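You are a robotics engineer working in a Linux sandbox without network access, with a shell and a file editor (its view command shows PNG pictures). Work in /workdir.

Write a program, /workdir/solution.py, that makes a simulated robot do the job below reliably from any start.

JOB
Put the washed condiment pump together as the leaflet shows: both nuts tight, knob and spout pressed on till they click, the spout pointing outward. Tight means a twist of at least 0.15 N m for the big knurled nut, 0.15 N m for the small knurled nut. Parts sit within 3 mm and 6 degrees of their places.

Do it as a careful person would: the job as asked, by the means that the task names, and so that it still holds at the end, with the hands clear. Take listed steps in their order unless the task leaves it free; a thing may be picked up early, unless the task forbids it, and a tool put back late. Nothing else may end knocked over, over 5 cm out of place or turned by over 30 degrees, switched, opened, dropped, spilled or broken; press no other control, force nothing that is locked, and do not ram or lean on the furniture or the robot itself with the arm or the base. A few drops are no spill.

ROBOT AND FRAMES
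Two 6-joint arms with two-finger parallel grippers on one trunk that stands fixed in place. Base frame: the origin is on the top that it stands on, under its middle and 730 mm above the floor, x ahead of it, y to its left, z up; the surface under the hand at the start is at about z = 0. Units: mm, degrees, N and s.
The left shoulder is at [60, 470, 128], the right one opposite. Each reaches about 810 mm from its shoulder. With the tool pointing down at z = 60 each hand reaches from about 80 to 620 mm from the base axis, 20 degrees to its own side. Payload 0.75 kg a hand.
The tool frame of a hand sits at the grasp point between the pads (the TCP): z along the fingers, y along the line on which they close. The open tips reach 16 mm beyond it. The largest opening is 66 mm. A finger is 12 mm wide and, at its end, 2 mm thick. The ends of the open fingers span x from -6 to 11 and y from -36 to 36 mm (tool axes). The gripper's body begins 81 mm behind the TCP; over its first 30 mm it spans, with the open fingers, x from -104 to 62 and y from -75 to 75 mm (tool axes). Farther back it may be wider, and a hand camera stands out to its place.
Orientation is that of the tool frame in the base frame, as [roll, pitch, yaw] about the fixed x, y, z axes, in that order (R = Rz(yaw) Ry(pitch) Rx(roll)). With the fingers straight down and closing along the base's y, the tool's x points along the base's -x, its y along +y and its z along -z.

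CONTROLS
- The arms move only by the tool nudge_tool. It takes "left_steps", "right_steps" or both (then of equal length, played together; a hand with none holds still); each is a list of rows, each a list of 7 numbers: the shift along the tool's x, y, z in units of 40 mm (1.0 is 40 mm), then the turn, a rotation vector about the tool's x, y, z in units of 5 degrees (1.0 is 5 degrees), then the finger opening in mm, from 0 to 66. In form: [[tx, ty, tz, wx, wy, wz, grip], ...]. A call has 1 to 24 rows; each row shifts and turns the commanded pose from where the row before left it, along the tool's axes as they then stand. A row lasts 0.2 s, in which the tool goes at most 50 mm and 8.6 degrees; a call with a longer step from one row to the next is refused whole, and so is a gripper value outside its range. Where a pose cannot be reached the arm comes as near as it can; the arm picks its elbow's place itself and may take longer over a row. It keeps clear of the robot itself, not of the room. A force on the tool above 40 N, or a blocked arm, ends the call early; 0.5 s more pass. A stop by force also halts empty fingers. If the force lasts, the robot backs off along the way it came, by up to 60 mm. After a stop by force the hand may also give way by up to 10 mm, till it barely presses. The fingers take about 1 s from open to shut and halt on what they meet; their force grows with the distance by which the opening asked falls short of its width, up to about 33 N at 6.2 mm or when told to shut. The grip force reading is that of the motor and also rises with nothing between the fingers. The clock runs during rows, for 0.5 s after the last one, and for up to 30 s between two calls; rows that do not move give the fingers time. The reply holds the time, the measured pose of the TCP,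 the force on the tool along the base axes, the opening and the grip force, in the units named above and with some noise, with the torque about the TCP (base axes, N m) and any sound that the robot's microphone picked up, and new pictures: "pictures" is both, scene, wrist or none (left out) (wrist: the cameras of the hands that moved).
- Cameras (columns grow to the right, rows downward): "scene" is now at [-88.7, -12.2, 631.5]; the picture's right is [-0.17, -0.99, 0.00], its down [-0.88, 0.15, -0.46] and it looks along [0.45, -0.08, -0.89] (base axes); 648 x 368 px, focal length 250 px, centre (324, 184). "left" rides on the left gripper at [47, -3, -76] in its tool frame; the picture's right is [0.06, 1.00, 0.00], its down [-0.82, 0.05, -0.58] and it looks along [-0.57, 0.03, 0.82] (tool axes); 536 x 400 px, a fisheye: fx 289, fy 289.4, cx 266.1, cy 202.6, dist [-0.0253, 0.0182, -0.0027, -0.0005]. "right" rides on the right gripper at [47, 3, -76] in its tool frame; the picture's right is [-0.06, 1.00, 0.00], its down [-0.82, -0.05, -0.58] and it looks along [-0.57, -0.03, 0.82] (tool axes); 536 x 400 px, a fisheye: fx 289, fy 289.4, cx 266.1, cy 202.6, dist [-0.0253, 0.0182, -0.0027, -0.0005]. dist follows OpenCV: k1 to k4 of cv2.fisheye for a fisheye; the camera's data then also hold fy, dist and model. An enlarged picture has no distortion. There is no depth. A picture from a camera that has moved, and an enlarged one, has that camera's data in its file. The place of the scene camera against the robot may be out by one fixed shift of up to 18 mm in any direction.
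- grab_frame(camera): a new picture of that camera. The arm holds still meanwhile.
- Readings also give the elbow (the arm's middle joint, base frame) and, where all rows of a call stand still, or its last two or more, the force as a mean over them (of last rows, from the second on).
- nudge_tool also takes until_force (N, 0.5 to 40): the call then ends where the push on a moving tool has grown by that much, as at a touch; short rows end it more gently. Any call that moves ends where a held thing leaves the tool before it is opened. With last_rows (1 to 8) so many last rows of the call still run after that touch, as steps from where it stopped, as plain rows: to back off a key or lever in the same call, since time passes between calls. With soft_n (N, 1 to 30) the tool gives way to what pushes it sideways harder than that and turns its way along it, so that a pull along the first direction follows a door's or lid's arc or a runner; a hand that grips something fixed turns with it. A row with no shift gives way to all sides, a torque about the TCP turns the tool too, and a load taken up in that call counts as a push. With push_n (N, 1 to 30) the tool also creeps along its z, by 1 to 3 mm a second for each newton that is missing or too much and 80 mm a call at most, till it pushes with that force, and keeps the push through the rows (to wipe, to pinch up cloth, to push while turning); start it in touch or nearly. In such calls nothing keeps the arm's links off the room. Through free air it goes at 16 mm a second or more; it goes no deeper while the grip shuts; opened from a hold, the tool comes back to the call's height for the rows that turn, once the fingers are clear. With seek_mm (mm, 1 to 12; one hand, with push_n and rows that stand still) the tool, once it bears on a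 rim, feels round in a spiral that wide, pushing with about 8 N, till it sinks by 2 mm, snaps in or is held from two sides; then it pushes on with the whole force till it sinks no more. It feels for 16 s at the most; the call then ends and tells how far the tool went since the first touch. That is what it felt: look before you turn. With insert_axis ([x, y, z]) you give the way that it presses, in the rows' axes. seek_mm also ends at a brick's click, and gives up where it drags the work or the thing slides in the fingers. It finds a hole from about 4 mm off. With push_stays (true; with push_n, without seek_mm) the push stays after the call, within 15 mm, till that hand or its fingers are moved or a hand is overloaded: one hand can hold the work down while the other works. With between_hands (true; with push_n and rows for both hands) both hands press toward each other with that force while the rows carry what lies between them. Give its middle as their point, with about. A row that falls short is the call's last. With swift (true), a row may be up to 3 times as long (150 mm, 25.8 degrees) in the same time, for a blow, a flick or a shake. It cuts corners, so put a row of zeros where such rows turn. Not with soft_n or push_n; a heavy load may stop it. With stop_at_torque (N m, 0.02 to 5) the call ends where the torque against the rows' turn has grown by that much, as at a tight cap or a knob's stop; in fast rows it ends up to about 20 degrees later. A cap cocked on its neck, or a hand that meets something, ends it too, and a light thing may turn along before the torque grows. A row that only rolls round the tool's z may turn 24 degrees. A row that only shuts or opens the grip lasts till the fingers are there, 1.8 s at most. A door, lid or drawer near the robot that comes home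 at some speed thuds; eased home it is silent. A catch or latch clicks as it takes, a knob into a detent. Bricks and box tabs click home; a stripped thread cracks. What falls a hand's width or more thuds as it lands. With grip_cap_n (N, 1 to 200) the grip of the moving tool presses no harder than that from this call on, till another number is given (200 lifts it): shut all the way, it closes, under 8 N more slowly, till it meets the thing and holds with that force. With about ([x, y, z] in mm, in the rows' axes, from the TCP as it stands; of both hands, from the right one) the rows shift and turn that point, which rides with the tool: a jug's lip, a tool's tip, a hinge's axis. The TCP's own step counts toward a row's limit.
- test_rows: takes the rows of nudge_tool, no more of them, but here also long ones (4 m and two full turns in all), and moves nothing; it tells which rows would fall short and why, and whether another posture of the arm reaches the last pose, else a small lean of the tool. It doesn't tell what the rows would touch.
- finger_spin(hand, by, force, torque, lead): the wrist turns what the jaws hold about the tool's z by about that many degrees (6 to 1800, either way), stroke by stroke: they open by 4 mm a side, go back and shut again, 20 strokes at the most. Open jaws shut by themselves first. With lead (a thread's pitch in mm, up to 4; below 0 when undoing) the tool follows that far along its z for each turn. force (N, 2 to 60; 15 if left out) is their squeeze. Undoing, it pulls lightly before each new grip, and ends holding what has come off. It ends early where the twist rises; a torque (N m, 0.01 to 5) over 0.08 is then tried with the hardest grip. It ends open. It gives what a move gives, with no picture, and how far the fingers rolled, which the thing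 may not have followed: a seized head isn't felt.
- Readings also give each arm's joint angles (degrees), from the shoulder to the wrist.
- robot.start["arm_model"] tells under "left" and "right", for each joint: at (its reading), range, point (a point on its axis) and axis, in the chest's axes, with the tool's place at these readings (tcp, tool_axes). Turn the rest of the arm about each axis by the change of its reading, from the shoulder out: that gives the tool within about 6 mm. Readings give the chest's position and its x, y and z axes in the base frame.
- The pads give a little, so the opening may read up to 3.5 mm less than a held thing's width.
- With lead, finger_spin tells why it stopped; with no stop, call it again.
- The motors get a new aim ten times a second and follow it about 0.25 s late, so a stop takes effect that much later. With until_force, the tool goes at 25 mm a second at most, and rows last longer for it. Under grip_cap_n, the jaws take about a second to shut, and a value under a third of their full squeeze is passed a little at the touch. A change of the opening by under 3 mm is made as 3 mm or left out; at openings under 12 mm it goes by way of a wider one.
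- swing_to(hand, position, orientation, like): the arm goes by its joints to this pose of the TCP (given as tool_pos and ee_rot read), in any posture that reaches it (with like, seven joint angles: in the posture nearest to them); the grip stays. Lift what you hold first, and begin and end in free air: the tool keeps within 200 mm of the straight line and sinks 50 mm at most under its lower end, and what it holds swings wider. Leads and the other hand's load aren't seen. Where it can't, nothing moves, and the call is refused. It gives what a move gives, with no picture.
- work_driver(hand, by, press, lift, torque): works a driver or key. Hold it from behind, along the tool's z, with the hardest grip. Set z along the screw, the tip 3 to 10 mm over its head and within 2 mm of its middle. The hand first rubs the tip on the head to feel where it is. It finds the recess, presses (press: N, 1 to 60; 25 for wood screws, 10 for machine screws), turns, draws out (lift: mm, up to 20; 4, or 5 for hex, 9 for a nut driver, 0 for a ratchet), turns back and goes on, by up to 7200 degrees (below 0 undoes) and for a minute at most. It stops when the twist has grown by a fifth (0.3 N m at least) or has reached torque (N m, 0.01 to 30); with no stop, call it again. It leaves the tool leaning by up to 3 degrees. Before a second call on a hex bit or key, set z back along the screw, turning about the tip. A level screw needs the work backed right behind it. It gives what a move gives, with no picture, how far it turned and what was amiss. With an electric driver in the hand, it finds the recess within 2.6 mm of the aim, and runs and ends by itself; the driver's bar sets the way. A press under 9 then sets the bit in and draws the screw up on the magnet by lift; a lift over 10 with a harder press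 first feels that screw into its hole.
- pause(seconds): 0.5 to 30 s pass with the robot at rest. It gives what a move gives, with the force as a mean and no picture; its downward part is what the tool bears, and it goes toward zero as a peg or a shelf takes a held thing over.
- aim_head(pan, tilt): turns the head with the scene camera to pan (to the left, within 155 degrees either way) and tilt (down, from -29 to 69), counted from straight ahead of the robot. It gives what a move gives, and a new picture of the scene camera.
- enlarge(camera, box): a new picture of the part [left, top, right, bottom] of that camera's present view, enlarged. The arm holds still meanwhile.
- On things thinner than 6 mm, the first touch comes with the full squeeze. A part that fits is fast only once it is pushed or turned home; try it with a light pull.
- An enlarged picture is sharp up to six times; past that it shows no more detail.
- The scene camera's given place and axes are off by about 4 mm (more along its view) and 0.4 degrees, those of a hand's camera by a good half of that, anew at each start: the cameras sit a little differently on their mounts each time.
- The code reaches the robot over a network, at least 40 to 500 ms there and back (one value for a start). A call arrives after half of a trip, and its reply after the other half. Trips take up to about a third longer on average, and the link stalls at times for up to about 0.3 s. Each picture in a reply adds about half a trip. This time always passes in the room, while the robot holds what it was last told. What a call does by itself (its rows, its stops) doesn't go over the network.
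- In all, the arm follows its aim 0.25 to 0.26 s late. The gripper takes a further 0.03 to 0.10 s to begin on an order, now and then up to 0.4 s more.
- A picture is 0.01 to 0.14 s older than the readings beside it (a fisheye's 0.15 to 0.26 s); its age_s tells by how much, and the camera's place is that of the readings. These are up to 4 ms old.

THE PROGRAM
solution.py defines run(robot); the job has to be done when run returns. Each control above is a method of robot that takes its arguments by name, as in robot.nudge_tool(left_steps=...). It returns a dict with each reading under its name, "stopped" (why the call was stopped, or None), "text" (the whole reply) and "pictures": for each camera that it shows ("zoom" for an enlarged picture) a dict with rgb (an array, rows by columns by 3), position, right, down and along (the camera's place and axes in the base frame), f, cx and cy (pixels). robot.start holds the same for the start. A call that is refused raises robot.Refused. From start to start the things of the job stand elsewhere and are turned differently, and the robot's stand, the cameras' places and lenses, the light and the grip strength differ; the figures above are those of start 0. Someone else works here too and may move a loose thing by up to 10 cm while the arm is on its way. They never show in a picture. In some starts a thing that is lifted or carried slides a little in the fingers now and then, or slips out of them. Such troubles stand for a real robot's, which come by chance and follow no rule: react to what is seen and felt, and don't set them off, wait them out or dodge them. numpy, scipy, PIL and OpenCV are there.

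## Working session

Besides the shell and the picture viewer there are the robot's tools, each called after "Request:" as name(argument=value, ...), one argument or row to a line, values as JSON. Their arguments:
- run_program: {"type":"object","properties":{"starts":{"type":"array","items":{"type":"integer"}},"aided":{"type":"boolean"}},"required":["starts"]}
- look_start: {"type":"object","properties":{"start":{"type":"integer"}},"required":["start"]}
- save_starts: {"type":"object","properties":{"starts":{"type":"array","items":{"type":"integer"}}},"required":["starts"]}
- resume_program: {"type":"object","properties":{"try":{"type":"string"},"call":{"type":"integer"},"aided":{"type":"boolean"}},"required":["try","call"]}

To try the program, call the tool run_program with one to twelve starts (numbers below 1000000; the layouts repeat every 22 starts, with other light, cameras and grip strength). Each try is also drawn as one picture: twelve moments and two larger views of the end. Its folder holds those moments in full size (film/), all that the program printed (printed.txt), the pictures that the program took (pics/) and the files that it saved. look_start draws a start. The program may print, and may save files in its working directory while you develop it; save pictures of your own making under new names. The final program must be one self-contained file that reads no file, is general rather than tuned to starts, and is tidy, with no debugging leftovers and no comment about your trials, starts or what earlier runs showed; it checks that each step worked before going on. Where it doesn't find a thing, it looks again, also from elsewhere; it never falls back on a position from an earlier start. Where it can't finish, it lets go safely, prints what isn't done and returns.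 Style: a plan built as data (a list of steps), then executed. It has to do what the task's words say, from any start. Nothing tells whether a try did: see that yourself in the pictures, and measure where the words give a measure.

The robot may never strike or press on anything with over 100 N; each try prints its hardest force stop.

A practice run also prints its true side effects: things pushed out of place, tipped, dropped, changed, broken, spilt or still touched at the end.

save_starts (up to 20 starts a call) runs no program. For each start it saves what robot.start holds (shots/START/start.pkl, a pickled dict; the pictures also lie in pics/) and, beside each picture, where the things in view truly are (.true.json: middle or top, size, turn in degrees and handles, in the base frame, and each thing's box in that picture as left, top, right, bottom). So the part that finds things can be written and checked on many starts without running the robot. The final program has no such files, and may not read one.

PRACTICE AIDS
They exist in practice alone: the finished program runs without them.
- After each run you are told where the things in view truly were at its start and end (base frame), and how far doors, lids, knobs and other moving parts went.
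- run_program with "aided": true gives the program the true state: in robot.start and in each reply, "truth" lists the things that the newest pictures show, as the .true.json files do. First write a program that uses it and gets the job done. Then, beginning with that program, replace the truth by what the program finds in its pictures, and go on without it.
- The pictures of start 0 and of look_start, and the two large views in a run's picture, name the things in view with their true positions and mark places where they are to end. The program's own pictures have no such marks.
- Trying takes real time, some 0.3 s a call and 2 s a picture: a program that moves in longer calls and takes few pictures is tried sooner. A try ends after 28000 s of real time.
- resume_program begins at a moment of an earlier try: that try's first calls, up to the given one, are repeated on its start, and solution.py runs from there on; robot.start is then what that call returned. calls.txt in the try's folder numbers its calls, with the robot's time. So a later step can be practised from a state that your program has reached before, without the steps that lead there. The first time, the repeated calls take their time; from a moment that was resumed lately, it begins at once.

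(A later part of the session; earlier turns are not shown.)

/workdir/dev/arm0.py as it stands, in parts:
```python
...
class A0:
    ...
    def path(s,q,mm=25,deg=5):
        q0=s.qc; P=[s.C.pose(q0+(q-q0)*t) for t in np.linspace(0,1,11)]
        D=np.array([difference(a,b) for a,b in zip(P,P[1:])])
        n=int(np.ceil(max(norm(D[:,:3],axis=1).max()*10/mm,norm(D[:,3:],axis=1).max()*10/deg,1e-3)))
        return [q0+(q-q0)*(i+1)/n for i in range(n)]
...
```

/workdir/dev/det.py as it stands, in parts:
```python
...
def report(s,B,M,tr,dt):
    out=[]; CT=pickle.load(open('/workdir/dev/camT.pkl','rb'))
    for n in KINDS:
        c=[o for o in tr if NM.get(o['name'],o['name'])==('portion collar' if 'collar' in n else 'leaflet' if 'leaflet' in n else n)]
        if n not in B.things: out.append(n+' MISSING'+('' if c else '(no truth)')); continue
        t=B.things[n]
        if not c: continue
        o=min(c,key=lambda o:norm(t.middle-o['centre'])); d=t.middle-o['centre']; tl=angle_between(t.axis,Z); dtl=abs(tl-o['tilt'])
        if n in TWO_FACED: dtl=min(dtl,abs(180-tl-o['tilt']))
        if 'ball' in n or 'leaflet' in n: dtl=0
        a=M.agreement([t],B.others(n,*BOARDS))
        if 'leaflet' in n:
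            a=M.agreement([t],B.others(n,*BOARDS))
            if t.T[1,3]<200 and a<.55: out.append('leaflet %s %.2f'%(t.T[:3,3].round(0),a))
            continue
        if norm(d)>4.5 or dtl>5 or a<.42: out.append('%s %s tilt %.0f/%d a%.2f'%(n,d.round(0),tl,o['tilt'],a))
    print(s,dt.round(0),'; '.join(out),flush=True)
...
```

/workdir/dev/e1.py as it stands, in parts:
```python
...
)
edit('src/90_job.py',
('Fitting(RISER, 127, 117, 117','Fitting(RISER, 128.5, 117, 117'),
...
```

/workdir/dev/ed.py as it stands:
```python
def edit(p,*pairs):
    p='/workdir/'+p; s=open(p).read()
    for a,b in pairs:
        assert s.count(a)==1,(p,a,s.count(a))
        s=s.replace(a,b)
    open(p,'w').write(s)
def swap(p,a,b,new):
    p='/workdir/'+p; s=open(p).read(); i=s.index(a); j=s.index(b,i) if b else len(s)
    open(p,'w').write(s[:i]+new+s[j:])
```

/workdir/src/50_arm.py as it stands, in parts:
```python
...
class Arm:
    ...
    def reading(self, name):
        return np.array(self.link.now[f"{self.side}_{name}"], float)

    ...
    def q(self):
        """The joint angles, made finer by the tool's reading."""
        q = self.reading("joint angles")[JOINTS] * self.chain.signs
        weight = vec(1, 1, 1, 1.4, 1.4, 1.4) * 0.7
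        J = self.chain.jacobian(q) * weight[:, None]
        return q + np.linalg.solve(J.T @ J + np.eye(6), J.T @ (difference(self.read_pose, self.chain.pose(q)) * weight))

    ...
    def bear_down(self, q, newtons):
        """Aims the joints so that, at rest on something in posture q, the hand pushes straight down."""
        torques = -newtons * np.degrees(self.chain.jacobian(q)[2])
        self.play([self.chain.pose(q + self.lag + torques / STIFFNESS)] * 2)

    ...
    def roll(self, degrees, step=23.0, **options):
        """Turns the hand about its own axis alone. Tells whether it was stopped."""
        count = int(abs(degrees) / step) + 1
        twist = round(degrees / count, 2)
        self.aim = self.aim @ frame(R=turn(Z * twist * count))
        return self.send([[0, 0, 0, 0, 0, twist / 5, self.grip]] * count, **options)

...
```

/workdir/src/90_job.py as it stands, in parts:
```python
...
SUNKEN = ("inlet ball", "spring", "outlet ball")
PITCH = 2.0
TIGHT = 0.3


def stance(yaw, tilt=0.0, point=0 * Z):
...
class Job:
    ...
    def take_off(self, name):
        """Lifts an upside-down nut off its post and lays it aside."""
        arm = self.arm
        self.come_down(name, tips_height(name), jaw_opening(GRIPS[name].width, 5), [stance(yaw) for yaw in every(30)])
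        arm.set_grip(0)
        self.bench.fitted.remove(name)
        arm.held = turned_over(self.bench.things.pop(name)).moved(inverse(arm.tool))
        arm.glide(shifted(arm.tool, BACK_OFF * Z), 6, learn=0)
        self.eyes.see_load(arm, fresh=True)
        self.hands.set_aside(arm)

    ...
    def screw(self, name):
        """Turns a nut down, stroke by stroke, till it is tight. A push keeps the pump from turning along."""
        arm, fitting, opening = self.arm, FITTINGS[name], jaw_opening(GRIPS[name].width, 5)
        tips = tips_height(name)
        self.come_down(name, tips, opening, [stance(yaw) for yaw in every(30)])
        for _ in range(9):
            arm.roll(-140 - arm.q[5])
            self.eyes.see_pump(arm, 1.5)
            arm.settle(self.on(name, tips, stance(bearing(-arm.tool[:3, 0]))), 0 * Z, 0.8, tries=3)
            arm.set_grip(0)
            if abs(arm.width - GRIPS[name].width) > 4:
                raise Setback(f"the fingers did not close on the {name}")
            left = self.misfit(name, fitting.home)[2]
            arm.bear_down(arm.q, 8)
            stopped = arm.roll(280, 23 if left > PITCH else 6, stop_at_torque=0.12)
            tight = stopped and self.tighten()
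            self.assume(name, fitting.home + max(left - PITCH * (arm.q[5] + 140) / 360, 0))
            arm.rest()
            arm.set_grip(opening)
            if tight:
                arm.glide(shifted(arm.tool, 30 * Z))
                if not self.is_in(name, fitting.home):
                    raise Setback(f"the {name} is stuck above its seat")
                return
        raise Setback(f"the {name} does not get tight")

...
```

```bash
cd /workdir; cat > dev/e70.py <<'E'
import sys; sys.path.insert(0,'/workdir/dev')
from ed import edit
edit('src/90_job.py',
("""PITCH = 2.0
TIGHT = 0.3
""","""PITCH = 2.0
STROKE_START, STROKE = -150, 280  # of the wrist roll
TIGHT = 0.3  # N m as read, which includes the wrist's friction
"""),
("arm.roll(-140 - arm.q[5])","arm.roll(STROKE_START - arm.q[5])"),
("arm.roll(280, 23","arm.roll(STROKE, 23"),
("(arm.q[5] + 140) / 360","(arm.q[5] - STROKE_START) / 360"),
("""        arm = self.arm
        arm.bear_down(arm.q, 20)
        for _ in range(8):
            arm.roll(2)
            if arm.reading("moment")[2] > TIGHT:
                return True
""","""        arm, high_readings = self.arm, 0
        arm.bear_down(arm.q, 20)
        for _ in range(14):
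            arm.roll(2)
            twist = arm.reading("moment")[2]
            high_readings += twist > TIGHT
            if high_readings == 3 or twist > 1.5 * TIGHT:
                return True
"""))
E
python dev/e70.py; ls src; cat src/20_shapes.py src/30_vision.py
```

```text
10_geom.py
20_shapes.py
30_vision.py
40_chain.py
45_parts.py
50_arm.py
60_bench.py
65_grasps.py
70_search.py
75_eyes.py
80_hands.py
90_job.py
# ---------------------------------------------------------------------------
# Shapes. Each tells which of its edges an eye sees and which points it hides.
# ---------------------------------------------------------------------------

SKIN = 0.2


@functools.lru_cache(maxsize=None)
def spokes(count):
    a = np.arange(count) * 2 * np.pi / count
    c, s, o = np.cos(a), np.sin(a), np.zeros(count)
    return np.c_[c, s, o], np.c_[-s, c, o]


def circle(radius, step):
    """Directions outward and along a circle, about a step apart on it."""
    return spokes(int(min(max(2 * np.pi * radius / step, 10), 120)))


def segment(a, b, step):
    count = min(max(round(norm(b - a) / step), 1), 60)
    share = (np.arange(count)[:, None] + 0.5) / count
    return a + share * (b - a), np.tile(unit(b - a), (count, 1))


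def joined(pieces):
    if not pieces:
        return np.zeros((0, 3)), np.zeros((0, 3))
    return tuple(np.concatenate(column) for column in zip(*pieces))


def clipped(normals, offsets, points, eye):
    """The stretch of each line of sight that lies inside a set of half-spaces."""
    height = points @ normals.T - offsets
    rate = (eye - points) @ normals.T
    rate = np.where(np.abs(rate) < 1e-9, 1e-9, rate)
    t = -height / rate
    return np.where(rate < 0, t, 0).max(1, initial=0), np.where(rate > 0, t, 1).min(1, initial=1)


class Lathe:
    """A convex turned solid. profile: (radius, height) from the foot up; rings:
    (radius, height, facing) of further circles on its top (1), foot (-1) or side (0)."""

    def __init__(self, profile, rings=(), place=None, rims=(True, True)):
        self.profile = np.array(profile, float)
        self.rings, self.rims = rings, rims
        self.place = np.eye(4) if place is None else place
        self.back = inverse(self.place)
        d = np.diff(self.profile, axis=0)
        self.faces = np.vstack([(0, -1), unit(np.c_[d[:, 1], -d[:, 0]]), (0, 1)])
        self.radius = self.profile[:, 0].max()
        self.low, self.high = self.profile[0, 1], self.profile[-1, 1]

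    def edges(self, eye, step):
        eye = apply(self.back, eye)
        pieces = []
        last = len(self.profile) - 1
        for i, (r, z) in enumerate(self.profile):
            if (i == 0 and not self.rims[0]) or (i == last and not self.rims[1]):
                continue
            out, along = circle(r, step)
            pair = self.faces[i:i + 2]
            front = np.outer(out @ eye - r, pair[:, 0]) + (eye[2] - z) * pair[:, 1] > 0
            sharp = pair[0] @ pair[1] < 0.8
            seen = front.any(1) if sharp else front[:, 0] != front[:, 1]
            pieces.append(((out * r + z * Z)[seen], along[seen]))
        for (r0, z0), (r1, z1), (nr, nz) in zip(self.profile, self.profile[1:], self.faces[1:]):
            cosine = (r0 - nz * (eye[2] - z0) / max(nr, 1e-6)) / max(np.hypot(*eye[:2]), 1e-6)
            if abs(cosine) < 1 and np.hypot(r1 - r0, z1 - z0) > 0.4 * step:
                for side in (1, -1):
                    out = heading(bearing(eye) + side * np.degrees(np.arccos(cosine)))
                    pieces.append(segment(out * r0 + z0 * Z, out * r1 + z1 * Z, step))
        for r, z, facing in self.rings:
            out, along = circle(r, step)
            seen = np.full(len(out), (eye[2] - z) * facing > 0) if facing else out @ eye > r
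            pieces.append(((out * r + z * Z)[seen], along[seen]))
        points, tangents = joined(pieces)
        return apply(self.place, points), tangents @ self.place[:3, :3].T

    def hides(self, points, eye, grow=0.0):
        points, eye = apply(self.back, points), apply(self.back, eye)
        grow -= SKIN
        t0, t1 = clipped(np.array([Z, -Z]), vec(self.high + grow, grow - self.low), points, eye)
        p, d = points[:, :2], (eye - points)[:, :2]
        a = np.maximum((d * d).sum(1), 1e-9)
        b = (p * d).sum(1)
        disc = b * b - a * ((p * p).sum(1) - (self.radius + grow) ** 2)
        root = np.sqrt(np.maximum(disc, 0))
        return (disc > 0) & (np.maximum(t0, (-b - root) / a) < np.minimum(t1, (-b + root) / a))

    def beads(self):
        """Points that stand for the solid's surface in clearance tests."""
        heights = np.linspace(self.low, self.high, int((self.high - self.low) / 7) + 2)
        ring = circle(self.radius, 7)[0] * self.radius
        lids = [ring * share + z * Z for z in (self.low, self.high) for share in (0.5,) if self.radius > 10]
        return apply(self.place, np.concatenate([ring + z * Z for z in heights] + lids))


def drum(radius, low, high, **more):
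    return Lathe([(radius, low), (radius, high)], **more)


def pipe(a, b, radius, **more):
    a, b = np.array(a, float), np.array(b, float)
    return drum(radius, 0, norm(b - a), place=frame(a, turn_onto(Z, b - a)), **more)


class Ball:
    def __init__(self, radius):
        self.radius, self.centre = radius, radius * Z

    def edges(self, eye, step):
        d = eye - self.centre
        sine = self.radius / norm(d)
        out, along = circle(self.radius, step)
        R = turn_onto(Z, d)
        return self.centre + self.radius * (out * np.sqrt(1 - sine ** 2) + sine * Z) @ R.T, along @ R.T

    def hides(self, points, eye, grow=0.0):
        d = unit(eye - points)
        ahead = np.clip(((self.centre - points) * d).sum(1), 0, norm(eye - points, axis=1))
        return norm(points + ahead[:, None] * d - self.centre, axis=1) < self.radius + grow - SKIN

    def beads(self):
        rings = [unit(circle(self.radius, 7)[0] + slope * Z) for slope in (-1, 0, 1)]
        return np.vstack([*rings, Z, -Z]) * self.radius + self.centre


class Slab:
    """An upright prism on a convex outline (anticlockwise); holes: (x, y, radius)."""

    def __init__(self, outline, low, high, holes=()):
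        self.corners = np.c_[np.array(outline, float), np.zeros(len(outline))]
        self.ends = np.roll(self.corners, -1, axis=0)
        self.sides = unit(np.cross(self.ends - self.corners, Z))
        self.low, self.high, self.holes = low, high, holes
        self.normals = np.vstack([self.sides, Z, -Z])
        self.offsets = np.r_[(self.sides * self.corners).sum(1), high, -low]

    def edges(self, eye, step):
        pieces = []
        front = self.normals @ eye > self.offsets
        for z, face in ((self.high, front[-2]), (self.low, front[-1])):
            for a, b, side in zip(self.corners, self.ends, front):
                if face or side:
                    pieces.append(segment(a + z * Z, b + z * Z, step))
            for x, y, r in self.holes:
                out, along = circle(r, step)
                rim = out * r + (x, y, z)
                seen = ~self.hides(rim, eye)
                pieces.append((rim[seen], along[seen]))
        return joined(pieces)

    def hides(self, points, eye, grow=0.0):
        t0, t1 = clipped(self.normals, self.offsets + grow - SKIN, points, eye)
        hidden = t0 < t1
        for x, y, r in self.holes:
            off = [norm((points + t[:, None] * (eye - points))[:, :2] - (x, y), axis=1) for t in (t0, t1)]
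            hidden &= np.maximum(*off) > r - grow + SKIN
        return hidden

    def covers(self, points, margin=0.0):
        """Whether points lie over or under the outline."""
        return (points @ self.sides.T < self.offsets[:-2] + margin).all(-1)

    def beads(self):
        rim = np.concatenate([segment(a, b, 7)[0] for a, b in zip(self.corners, self.ends)])
        grid = np.array(list(itertools.product(*map(np.arange, rim.min(0)[:2], rim.max(0)[:2], (9, 9)), [0])))
        inner = grid[self.covers(grid, -3)]
        for x, y, r in self.holes:
            inner = inner[norm(inner - (x, y, 0), axis=1) > r]
        return np.concatenate([inner + self.high * Z, rim + self.high * Z, rim + self.low * Z])


class Hull:
    """The convex hull of some corners."""

    def __init__(self, corners):
        self.corners = np.array(corners, float)
        hull = ConvexHull(self.corners)
        self.normals, self.offsets = hull.equations[:, :3], -hull.equations[:, 3]
        self.creases = [(i, j, np.intersect1d(hull.simplices[i], hull.simplices[j]))
                        for i, row in enumerate(hull.neighbors) for j in row if i < j]

    def edges(self, eye, step):
        front = self.normals @ eye > self.offsets
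        return joined([segment(*self.corners[ends], step) for i, j, ends in self.creases if front[i] != front[j]])

    def hides(self, points, eye, grow=0.0):
        t0, t1 = clipped(self.normals, self.offsets + grow - SKIN, points, eye)
        return t0 < t1

    def beads(self):
        return self.corners


def block(*spans):
    return Hull(list(itertools.product(*spans)))


class Coil:
    """A round wire wound through the given heights, so many of them to a turn."""

    def __init__(self, radius, wire, heights, per_turn):
        self.wire, self.heights = wire, heights
        self.turns = np.arange(len(heights)) / per_turn
        self.path = np.c_[radius * np.cos(2 * np.pi * self.turns), radius * np.sin(2 * np.pi * self.turns), heights]
        self.along = unit(np.gradient(self.path, axis=0))
        self.envelope = drum(radius + wire, heights[0] - wire, heights[-1] + wire)

    def edges(self, eye, step):
        every = max(1, int(step / 1.5))
        path, along = (np.tile(values[::every], (2, 1)) for values in (self.path, self.along))
        way = eye - path
        points = path + self.wire * unit(np.cross(along, way)) * np.repeat((1, -1), len(path) // 2)[:, None]
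        ahead = -2 * (path * way)[:, :2].sum(1) / np.maximum((way[:, :2] ** 2).sum(1), 1e-9)
        crossing = points + ahead[:, None] * way
        turns = (np.arctan2(crossing[:, 1], crossing[:, 0]) / (2 * np.pi) % 1)[:, None] + np.arange(self.turns[-1])
        gap = np.abs(np.interp(turns, self.turns, self.heights) - crossing[:, 2:]).min(1)
        seen = (ahead < 0) | (gap * norm(unit(way)[:, :2], axis=1) > self.wire)
        return points[seen], along[seen]

    def hides(self, points, eye, grow=0.0):
        return self.envelope.hides(points, eye, grow)

    def beads(self):
        return self.envelope.beads()


def oblong(length, width, corner=0.0):
    outline = []
    for quarter, (sx, sy) in enumerate(((1, 1), (-1, 1), (-1, -1), (1, -1))):
        centre = vec(sx * (length / 2 - corner), sy * (width / 2 - corner))
        for a in np.linspace(0, 90, 6) if corner else (0,):
            outline.append(centre + corner * heading(90 * quarter + a)[:2])
    return outline


class Thing:
    """Shapes at a pose in the base frame. doubt is the pose's covariance round its middle."""

    def __init__(self, name, shapes, T=None):
        self.name, self.shapes = name, shapes
        self.T = np.eye(4) if T is None else T
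        self.doubt = np.zeros((6, 6))
        self.cloud = np.concatenate([shape.beads() for shape in shapes])
        self.centre = (self.cloud.min(0) + self.cloud.max(0)) / 2
        self.radius = norm(self.cloud - self.centre, axis=1).max()

    @property
    def middle(self):
        return apply(self.T, self.centre)

    @property
    def axis(self):
        return self.T[:3, 2]

    def at(self, T):
        other = copy.copy(self)
        other.T = T
        return other

    def named(self, name):
        other = copy.copy(self)
        other.name = name
        return other

    def moved(self, move):
        return self.at(move @ self.T)

    def beads(self):
        return apply(self.T, self.cloud)

    def edges(self, eye, step):
        eye = apply(inverse(self.T), eye)
        pieces = [shape.edges(eye, step) for shape in self.shapes]
        points, tangents = joined(pieces)
        if len(pieces) > 1:
            owner = np.repeat(np.arange(len(pieces)), [len(piece[0]) for piece in pieces])
            hidden = np.any([shape.hides(points, eye) & (owner != i) for i, shape in enumerate(self.shapes)], axis=0)
            points, tangents = points[~hidden], tangents[~hidden]
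        return apply(self.T, points), tangents @ self.T[:3, :3].T

    def hides(self, points, eye, grow=0.0):
        hidden = norm(np.cross(self.middle - eye, unit(points - eye)), axis=1) < self.radius + grow + 2
        if hidden.any():
            back = inverse(self.T)
            points, eye = apply(back, points[hidden]), apply(back, eye if eye.ndim == 1 else eye[hidden])
            hidden[hidden] = np.any([shape.hides(points, eye, grow) for shape in self.shapes], axis=0)
        return hidden

    def contains(self, points):
        back = inverse(self.T)
        points = apply(back, points)
        return np.any([shape.hides(points, points + 0.01, -1.0) for shape in self.shapes], axis=0)
# ---------------------------------------------------------------------------
# Pictures, and fitting shapes to their edges.
# ---------------------------------------------------------------------------

Fit = namedtuple("Fit", "move share count information")


def doubled(normals):
    return np.c_[normals[:, 0] ** 2 - normals[:, 1] ** 2, 2 * normals.prod(1)].astype(np.float32)


def lattice(reach, stride):
    """A square grid of shifts in a picture."""
    k = np.arange(-int(reach / stride + 1), int(reach / stride + 1) + 1) * stride
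    return np.dstack(np.meshgrid(k, k))


class View:
    """A picture with its lens and its camera's pose. emphasis tells how much an edge counts at each pixel."""

    def __init__(self, picture, T=None):
        self.image = cv2.GaussianBlur(picture["rgb"].astype(np.float32), (0, 0), 0.8)
        self.size = vec(*self.image.shape[1::-1])
        self.focal = vec(picture["f"], picture.get("fy", picture["f"]))
        self.centre = vec(picture["cx"], picture["cy"]) - 0.5
        self.dist = picture.get("dist")
        axes = np.c_[picture["right"], picture["down"], picture["along"]]
        self.told = frame(picture["position"], Rotation.from_matrix(axes).as_matrix())
        self.T = self.told if T is None else T
        self.emphasis = np.ones(self.image.shape[:2], np.float32)
        self.fields = {}

    @property
    def eye(self):
        return self.T[:3, 3]

    def project(self, points):
        p = (np.atleast_2d(points) - self.eye) @ self.T[:3, :3]
        if self.dist is None:
            return p[:, :2] / np.maximum(p[:, 2:], 1e-3) * self.focal + self.centre
        r = np.maximum(norm(p[:, :2], axis=1), 1e-9)
        theta = np.arctan2(r, p[:, 2])
        bent = theta * np.polyval([*self.dist[::-1], 1], np.minimum(theta, 1.3) ** 2)
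        return p[:, :2] * (bent / r)[:, None] * self.focal + self.centre

    def rays(self, pixels):
        p = (np.atleast_2d(pixels) - self.centre) / self.focal
        if self.dist is not None:
            bent = theta = np.maximum(norm(p, axis=1), 1e-9)
            for _ in range(4):
                theta = bent / np.polyval([*self.dist[::-1], 1], theta ** 2)
            p = p * (np.tan(theta) / bent)[:, None]
        return unit(np.c_[p, np.ones(len(p))]) @ self.T[:3, :3].T

    def on_level(self, pixels, z):
        d = self.rays(pixels)
        return self.eye + d * ((z - self.eye[2]) / np.minimum(d[:, 2], -1e-3))[:, None]

    def scale(self, point):
        """Pixels per mm at a point."""
        return self.focal[0] / norm(point - self.eye)

    def inside(self, pixels, margin=3):
        return ((pixels >= margin) & (pixels <= self.size - 1 - margin)).all(1)

    def sample(self, pixels, image=None):
        grid = np.atleast_3d(pixels).astype(np.float32) if pixels.ndim > 2 else pixels[None].astype(np.float32)
        values = cv2.remap(self.image if image is None else image, grid, None, cv2.INTER_LINEAR,
                           borderMode=cv2.BORDER_REPLICATE)
        return values if pixels.ndim > 2 else values[0]

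    def outline(self, things, hiders=(), spacing=4.0):
        """Visible edge points of the things: in space, in the picture, and their normals there."""
        pieces = []
        for thing in things:
            points, tangents = thing.edges(self.eye, spacing / self.scale(thing.T[:3, 3]))
            seen = self.inside(self.project(points))
            for other in things:
                if other is not thing:
                    seen &= ~other.hides(points, self.eye)
            for other in hiders:
                seen &= ~other.hides(points, self.eye, 1.0)
            pieces.append((points[seen], tangents[seen]))
        points, tangents = joined(pieces)
        pixels = self.project(points)
        along = self.project(points + 0.1 * tangents) - pixels
        return points, pixels, unit(along)[:, ::-1] * (1, -1)

    def seek_edges(self, pixels, normals, reach):
        """For each point the way along its normal to the likeliest edge, and that edge's weight."""
        k = np.arange(-reach - 1.5, reach + 1.6, 0.5)
        line = pixels[:, None] + k[None, :, None] * normals[:, None]
        aside = (normals[:, ::-1] * (1.5, -1.5))[:, None]
        strips = [self.sample(line + s * aside) for s in (-1, 0, 1)]
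        profile = sum(strips) / 3
        slope = norm(profile[:, 4:] - profile[:, :-4], axis=2) / 2
        sideways = norm(strips[2] - strips[0], axis=2)[:, 3:-3] / 3
        before, here, after = slope[:, :-2], slope[:, 1:-1], slope[:, 2:]
        strength = here / (here + 8.0) * ((here > before) & (here >= after) & (here > 2 * sideways) & (here > 2))
        strength, k = strength * self.sample(line[:, 3:-3], self.emphasis), k[3:-3]
        best = np.argmax(strength * np.exp(-0.5 * (k / reach) ** 2), axis=1)
        pick = np.arange(len(pixels)), best
        curve = np.minimum(before[pick] - 2 * here[pick] + after[pick], -1e-6)
        return k[best] + 0.25 * (before[pick] - after[pick]) / curve, strength[pick]

    def field(self, blur):
        """Edge direction (doubled angle) times strength, spread by a blur."""
        if not self.fields:
            gx, gy = (cv2.Sobel(self.image, cv2.CV_32F, *d, scale=1 / 8) for d in ((1, 0), (0, 1)))
            a, b = (gx * gx - gy * gy).sum(2), 2 * (gx * gy).sum(2)
            power = np.hypot(a, b) + 1e-6
            slope, half = np.sqrt(power), np.arctan2(b, a) / 2
            here = np.dstack(np.meshgrid(np.arange(self.size[0]), np.arange(self.size[1])))
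            step = np.dstack([np.cos(half), np.sin(half)])
            crest = (slope >= self.sample(here + step, slope)) & (slope > self.sample(here - step, slope))
            weight = crest * power / (power + 36.0) * (slope > 2.5) * self.emphasis
            self.fields[0] = (np.dstack([a, b]) * (weight / power)[..., None]).astype(np.float32)
        if blur not in self.fields:
            wide = cv2.GaussianBlur(self.fields[0], (0, 0), blur) * (2.5 * blur)
            self.fields[blur] = wide / np.maximum(norm(wide, axis=2, keepdims=True), 1)
        return self.fields[blur]

    def slide(self, pixels, normals, reach, blur=1.5):
        """How well an outline lies on edges for each shift within reach: (scores, shifts)."""
        spots, shifts = np.round(pixels).astype(int), lattice(reach, max(1, int(blur)))
        low, high = spots.min(0) + shifts.min(), spots.max(0) + shifts.max() + 1
        patch = np.zeros((*(high - low)[::-1], 2), np.float32)
        a, b = np.maximum(low, 0), np.minimum(high, self.size.astype(int))
        patch[a[1] - low[1]:b[1] - low[1], a[0] - low[0]:b[0] - low[0]] = self.field(blur)[a[1]:b[1], a[0]:b[0]]
        pitch = (1, patch.shape[1])
        found = patch.view(np.complex64).take(((spots - low) @ pitch)[:, None] + (shifts @ pitch).ravel())
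        scores = (doubled(normals).view(np.complex64).conj().T @ found).real / len(spots)
        return scores.reshape(shifts.shape[:2]), shifts

    def agreement(self, things, hiders=(), blur=1.5):
        """How well the things' outline lies on edges, from about 0 to 1."""
        _, pixels, normals = self.outline(things, hiders)
        if len(pixels) < 8:
            return 0.0
        return float((self.sample(pixels, self.field(blur)) * doubled(normals)).sum(1).mean())

    def best_shift(self, things, reach, hiders=(), blur=1.5):
        """The shift in the picture that lays the things' outline best on edges, and its score."""
        _, pixels, normals = self.outline(things, hiders, 5.0)
        if len(pixels) < 8:
            return np.zeros(2), 0.0
        scores, shifts = self.slide(pixels, normals, reach, blur)
        best = np.unravel_index(np.argmax(scores), scores.shape)
        return shifts[best].astype(float), float(scores[best])


def fit(things, view, pivot, doubt, start=None, hiders=(), reaches=(6, 4, 3, 2, 1.5, 1.5)):
    """The common motion of the things that lays their edges on those in the view.

    doubt is the covariance, before looking, of the shift and of the turn round the pivot. The things
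    may also look a little too large or small, so their size tells only roughly how far off they are."""
    prior = block_diag(inverse(doubt), 1 / 0.15 ** 2)
    x = np.zeros(6) if start is None else np.array(start, float)
    result = Fit(motion(x, pivot), 0.0, 0, np.zeros((6, 6)))
    for reach in reaches:
        move = motion(x, pivot)
        points, pixels, normals = view.outline([thing.moved(move) for thing in things], hiders)
        if len(points) < 4:
            return result
        slopes = np.stack([((view.project(points + 0.01 * e) - pixels) * normals).sum(1) * 100 for e in (X, Y, Z)], 1)
        outward = points - points.mean(0)
        J = np.c_[slopes, np.radians(np.cross(points - pivot - x[:3], slopes)),
                  (slopes * outward).sum(1) / np.sqrt((outward ** 2).sum(1).mean())]
        blur = np.maximum(0.25 * norm(slopes, axis=1), 1)
        gap, strength = view.seek_edges(pixels, normals, max(reach, 1.5 * np.median(blur)))
        step = np.zeros(7)
        trust = min(1.0, 60 / len(gap)) / (0.35 * blur) ** 2
        for _ in range(6):
            weight = trust * strength / (1 + ((gap - J @ step) / np.maximum(0.25 * reach + 0.1, 0.5 * blur)) ** 2) ** 1.5
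            total = J.T @ (J * weight[:, None]) + prior
            step = np.linalg.solve(total, J.T @ (weight * gap) - prior[:, :6] @ x)
        x = np.r_[x[:3] + step[:3], rotvec_of(turn(step[3:6]) @ turn(x[3:]))]
        share = np.mean((strength > 0) & (np.abs(gap - J @ step) < blur))
        information = (total - prior - np.outer(total[6], total[6]) / total[6, 6])[:6, :6]
        result = Fit(motion(x, pivot), float(share), len(gap), information)
    return result


def sight(things, view, pivot, doubt, hiders=(), rolls=(0,)):
    """Like fit, but it first searches the picture as widely as the doubt asks for."""
    points, pixels, normals = view.outline(things, hiders)
    if len(points) < 8:
        return Fit(np.eye(4), 0.0, 0, np.zeros((6, 6)))

    def drift(points, motions):
        """How points move in the picture with each of some small motions."""
        moved = [view.project(apply(motion(0.01 * x, pivot), points)) for x in motions]
        return 100 * (np.stack(moved, 1) - view.project(points)[:, None])

    spot = points[np.argmin(norm(pixels - pixels.mean(0), axis=1))]
    J = drift(spot, np.eye(6))[0].T
    scatter = J @ doubt @ J.T + 0.01 * np.eye(2)
    likeliest = np.linalg.solve(scatter, J @ doubt)
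    reach = min(3 * np.sqrt(np.linalg.eigvalsh(scatter)[-1]), 120)
    blur = 3 if reach > 25 else 1.5
    shifts = lattice(reach, int(blur)).reshape(-1, 2)
    odds = 0.002 * (shifts * np.linalg.solve(scatter, shifts.T).T).sum(1)
    trials = []
    for roll in rolls:
        spun = about(view.eye, turn(unit(spot - view.eye) * roll))
        if len(rolls) > 1:
            points, pixels, normals = view.outline([thing.moved(spun) for thing in things], hiders)
        some = slice(None, None, len(points) // 300 + 1)
        found = view.sample(pixels[some, None] + shifts @ drift(points[some], likeliest), view.field(blur))
        scores = np.einsum("isk,ik->s", found, doubled(normals[some])) / len(found) - odds
        trials.append((scores.max(), motion(shifts[scores.argmax()] @ likeliest, pivot) @ spun))
    move = max(trials, key=lambda trial: trial[0])[1]
    start = np.r_[apply(move, pivot) - pivot, rotvec_of(move[:3, :3])]
    reaches = [r for r in (12, 9, 6, 4) if r < reach / 3] + [3, 2, 1.5, 1.5]
    return fit(things, view, pivot, doubt, start, hiders, reaches)
```

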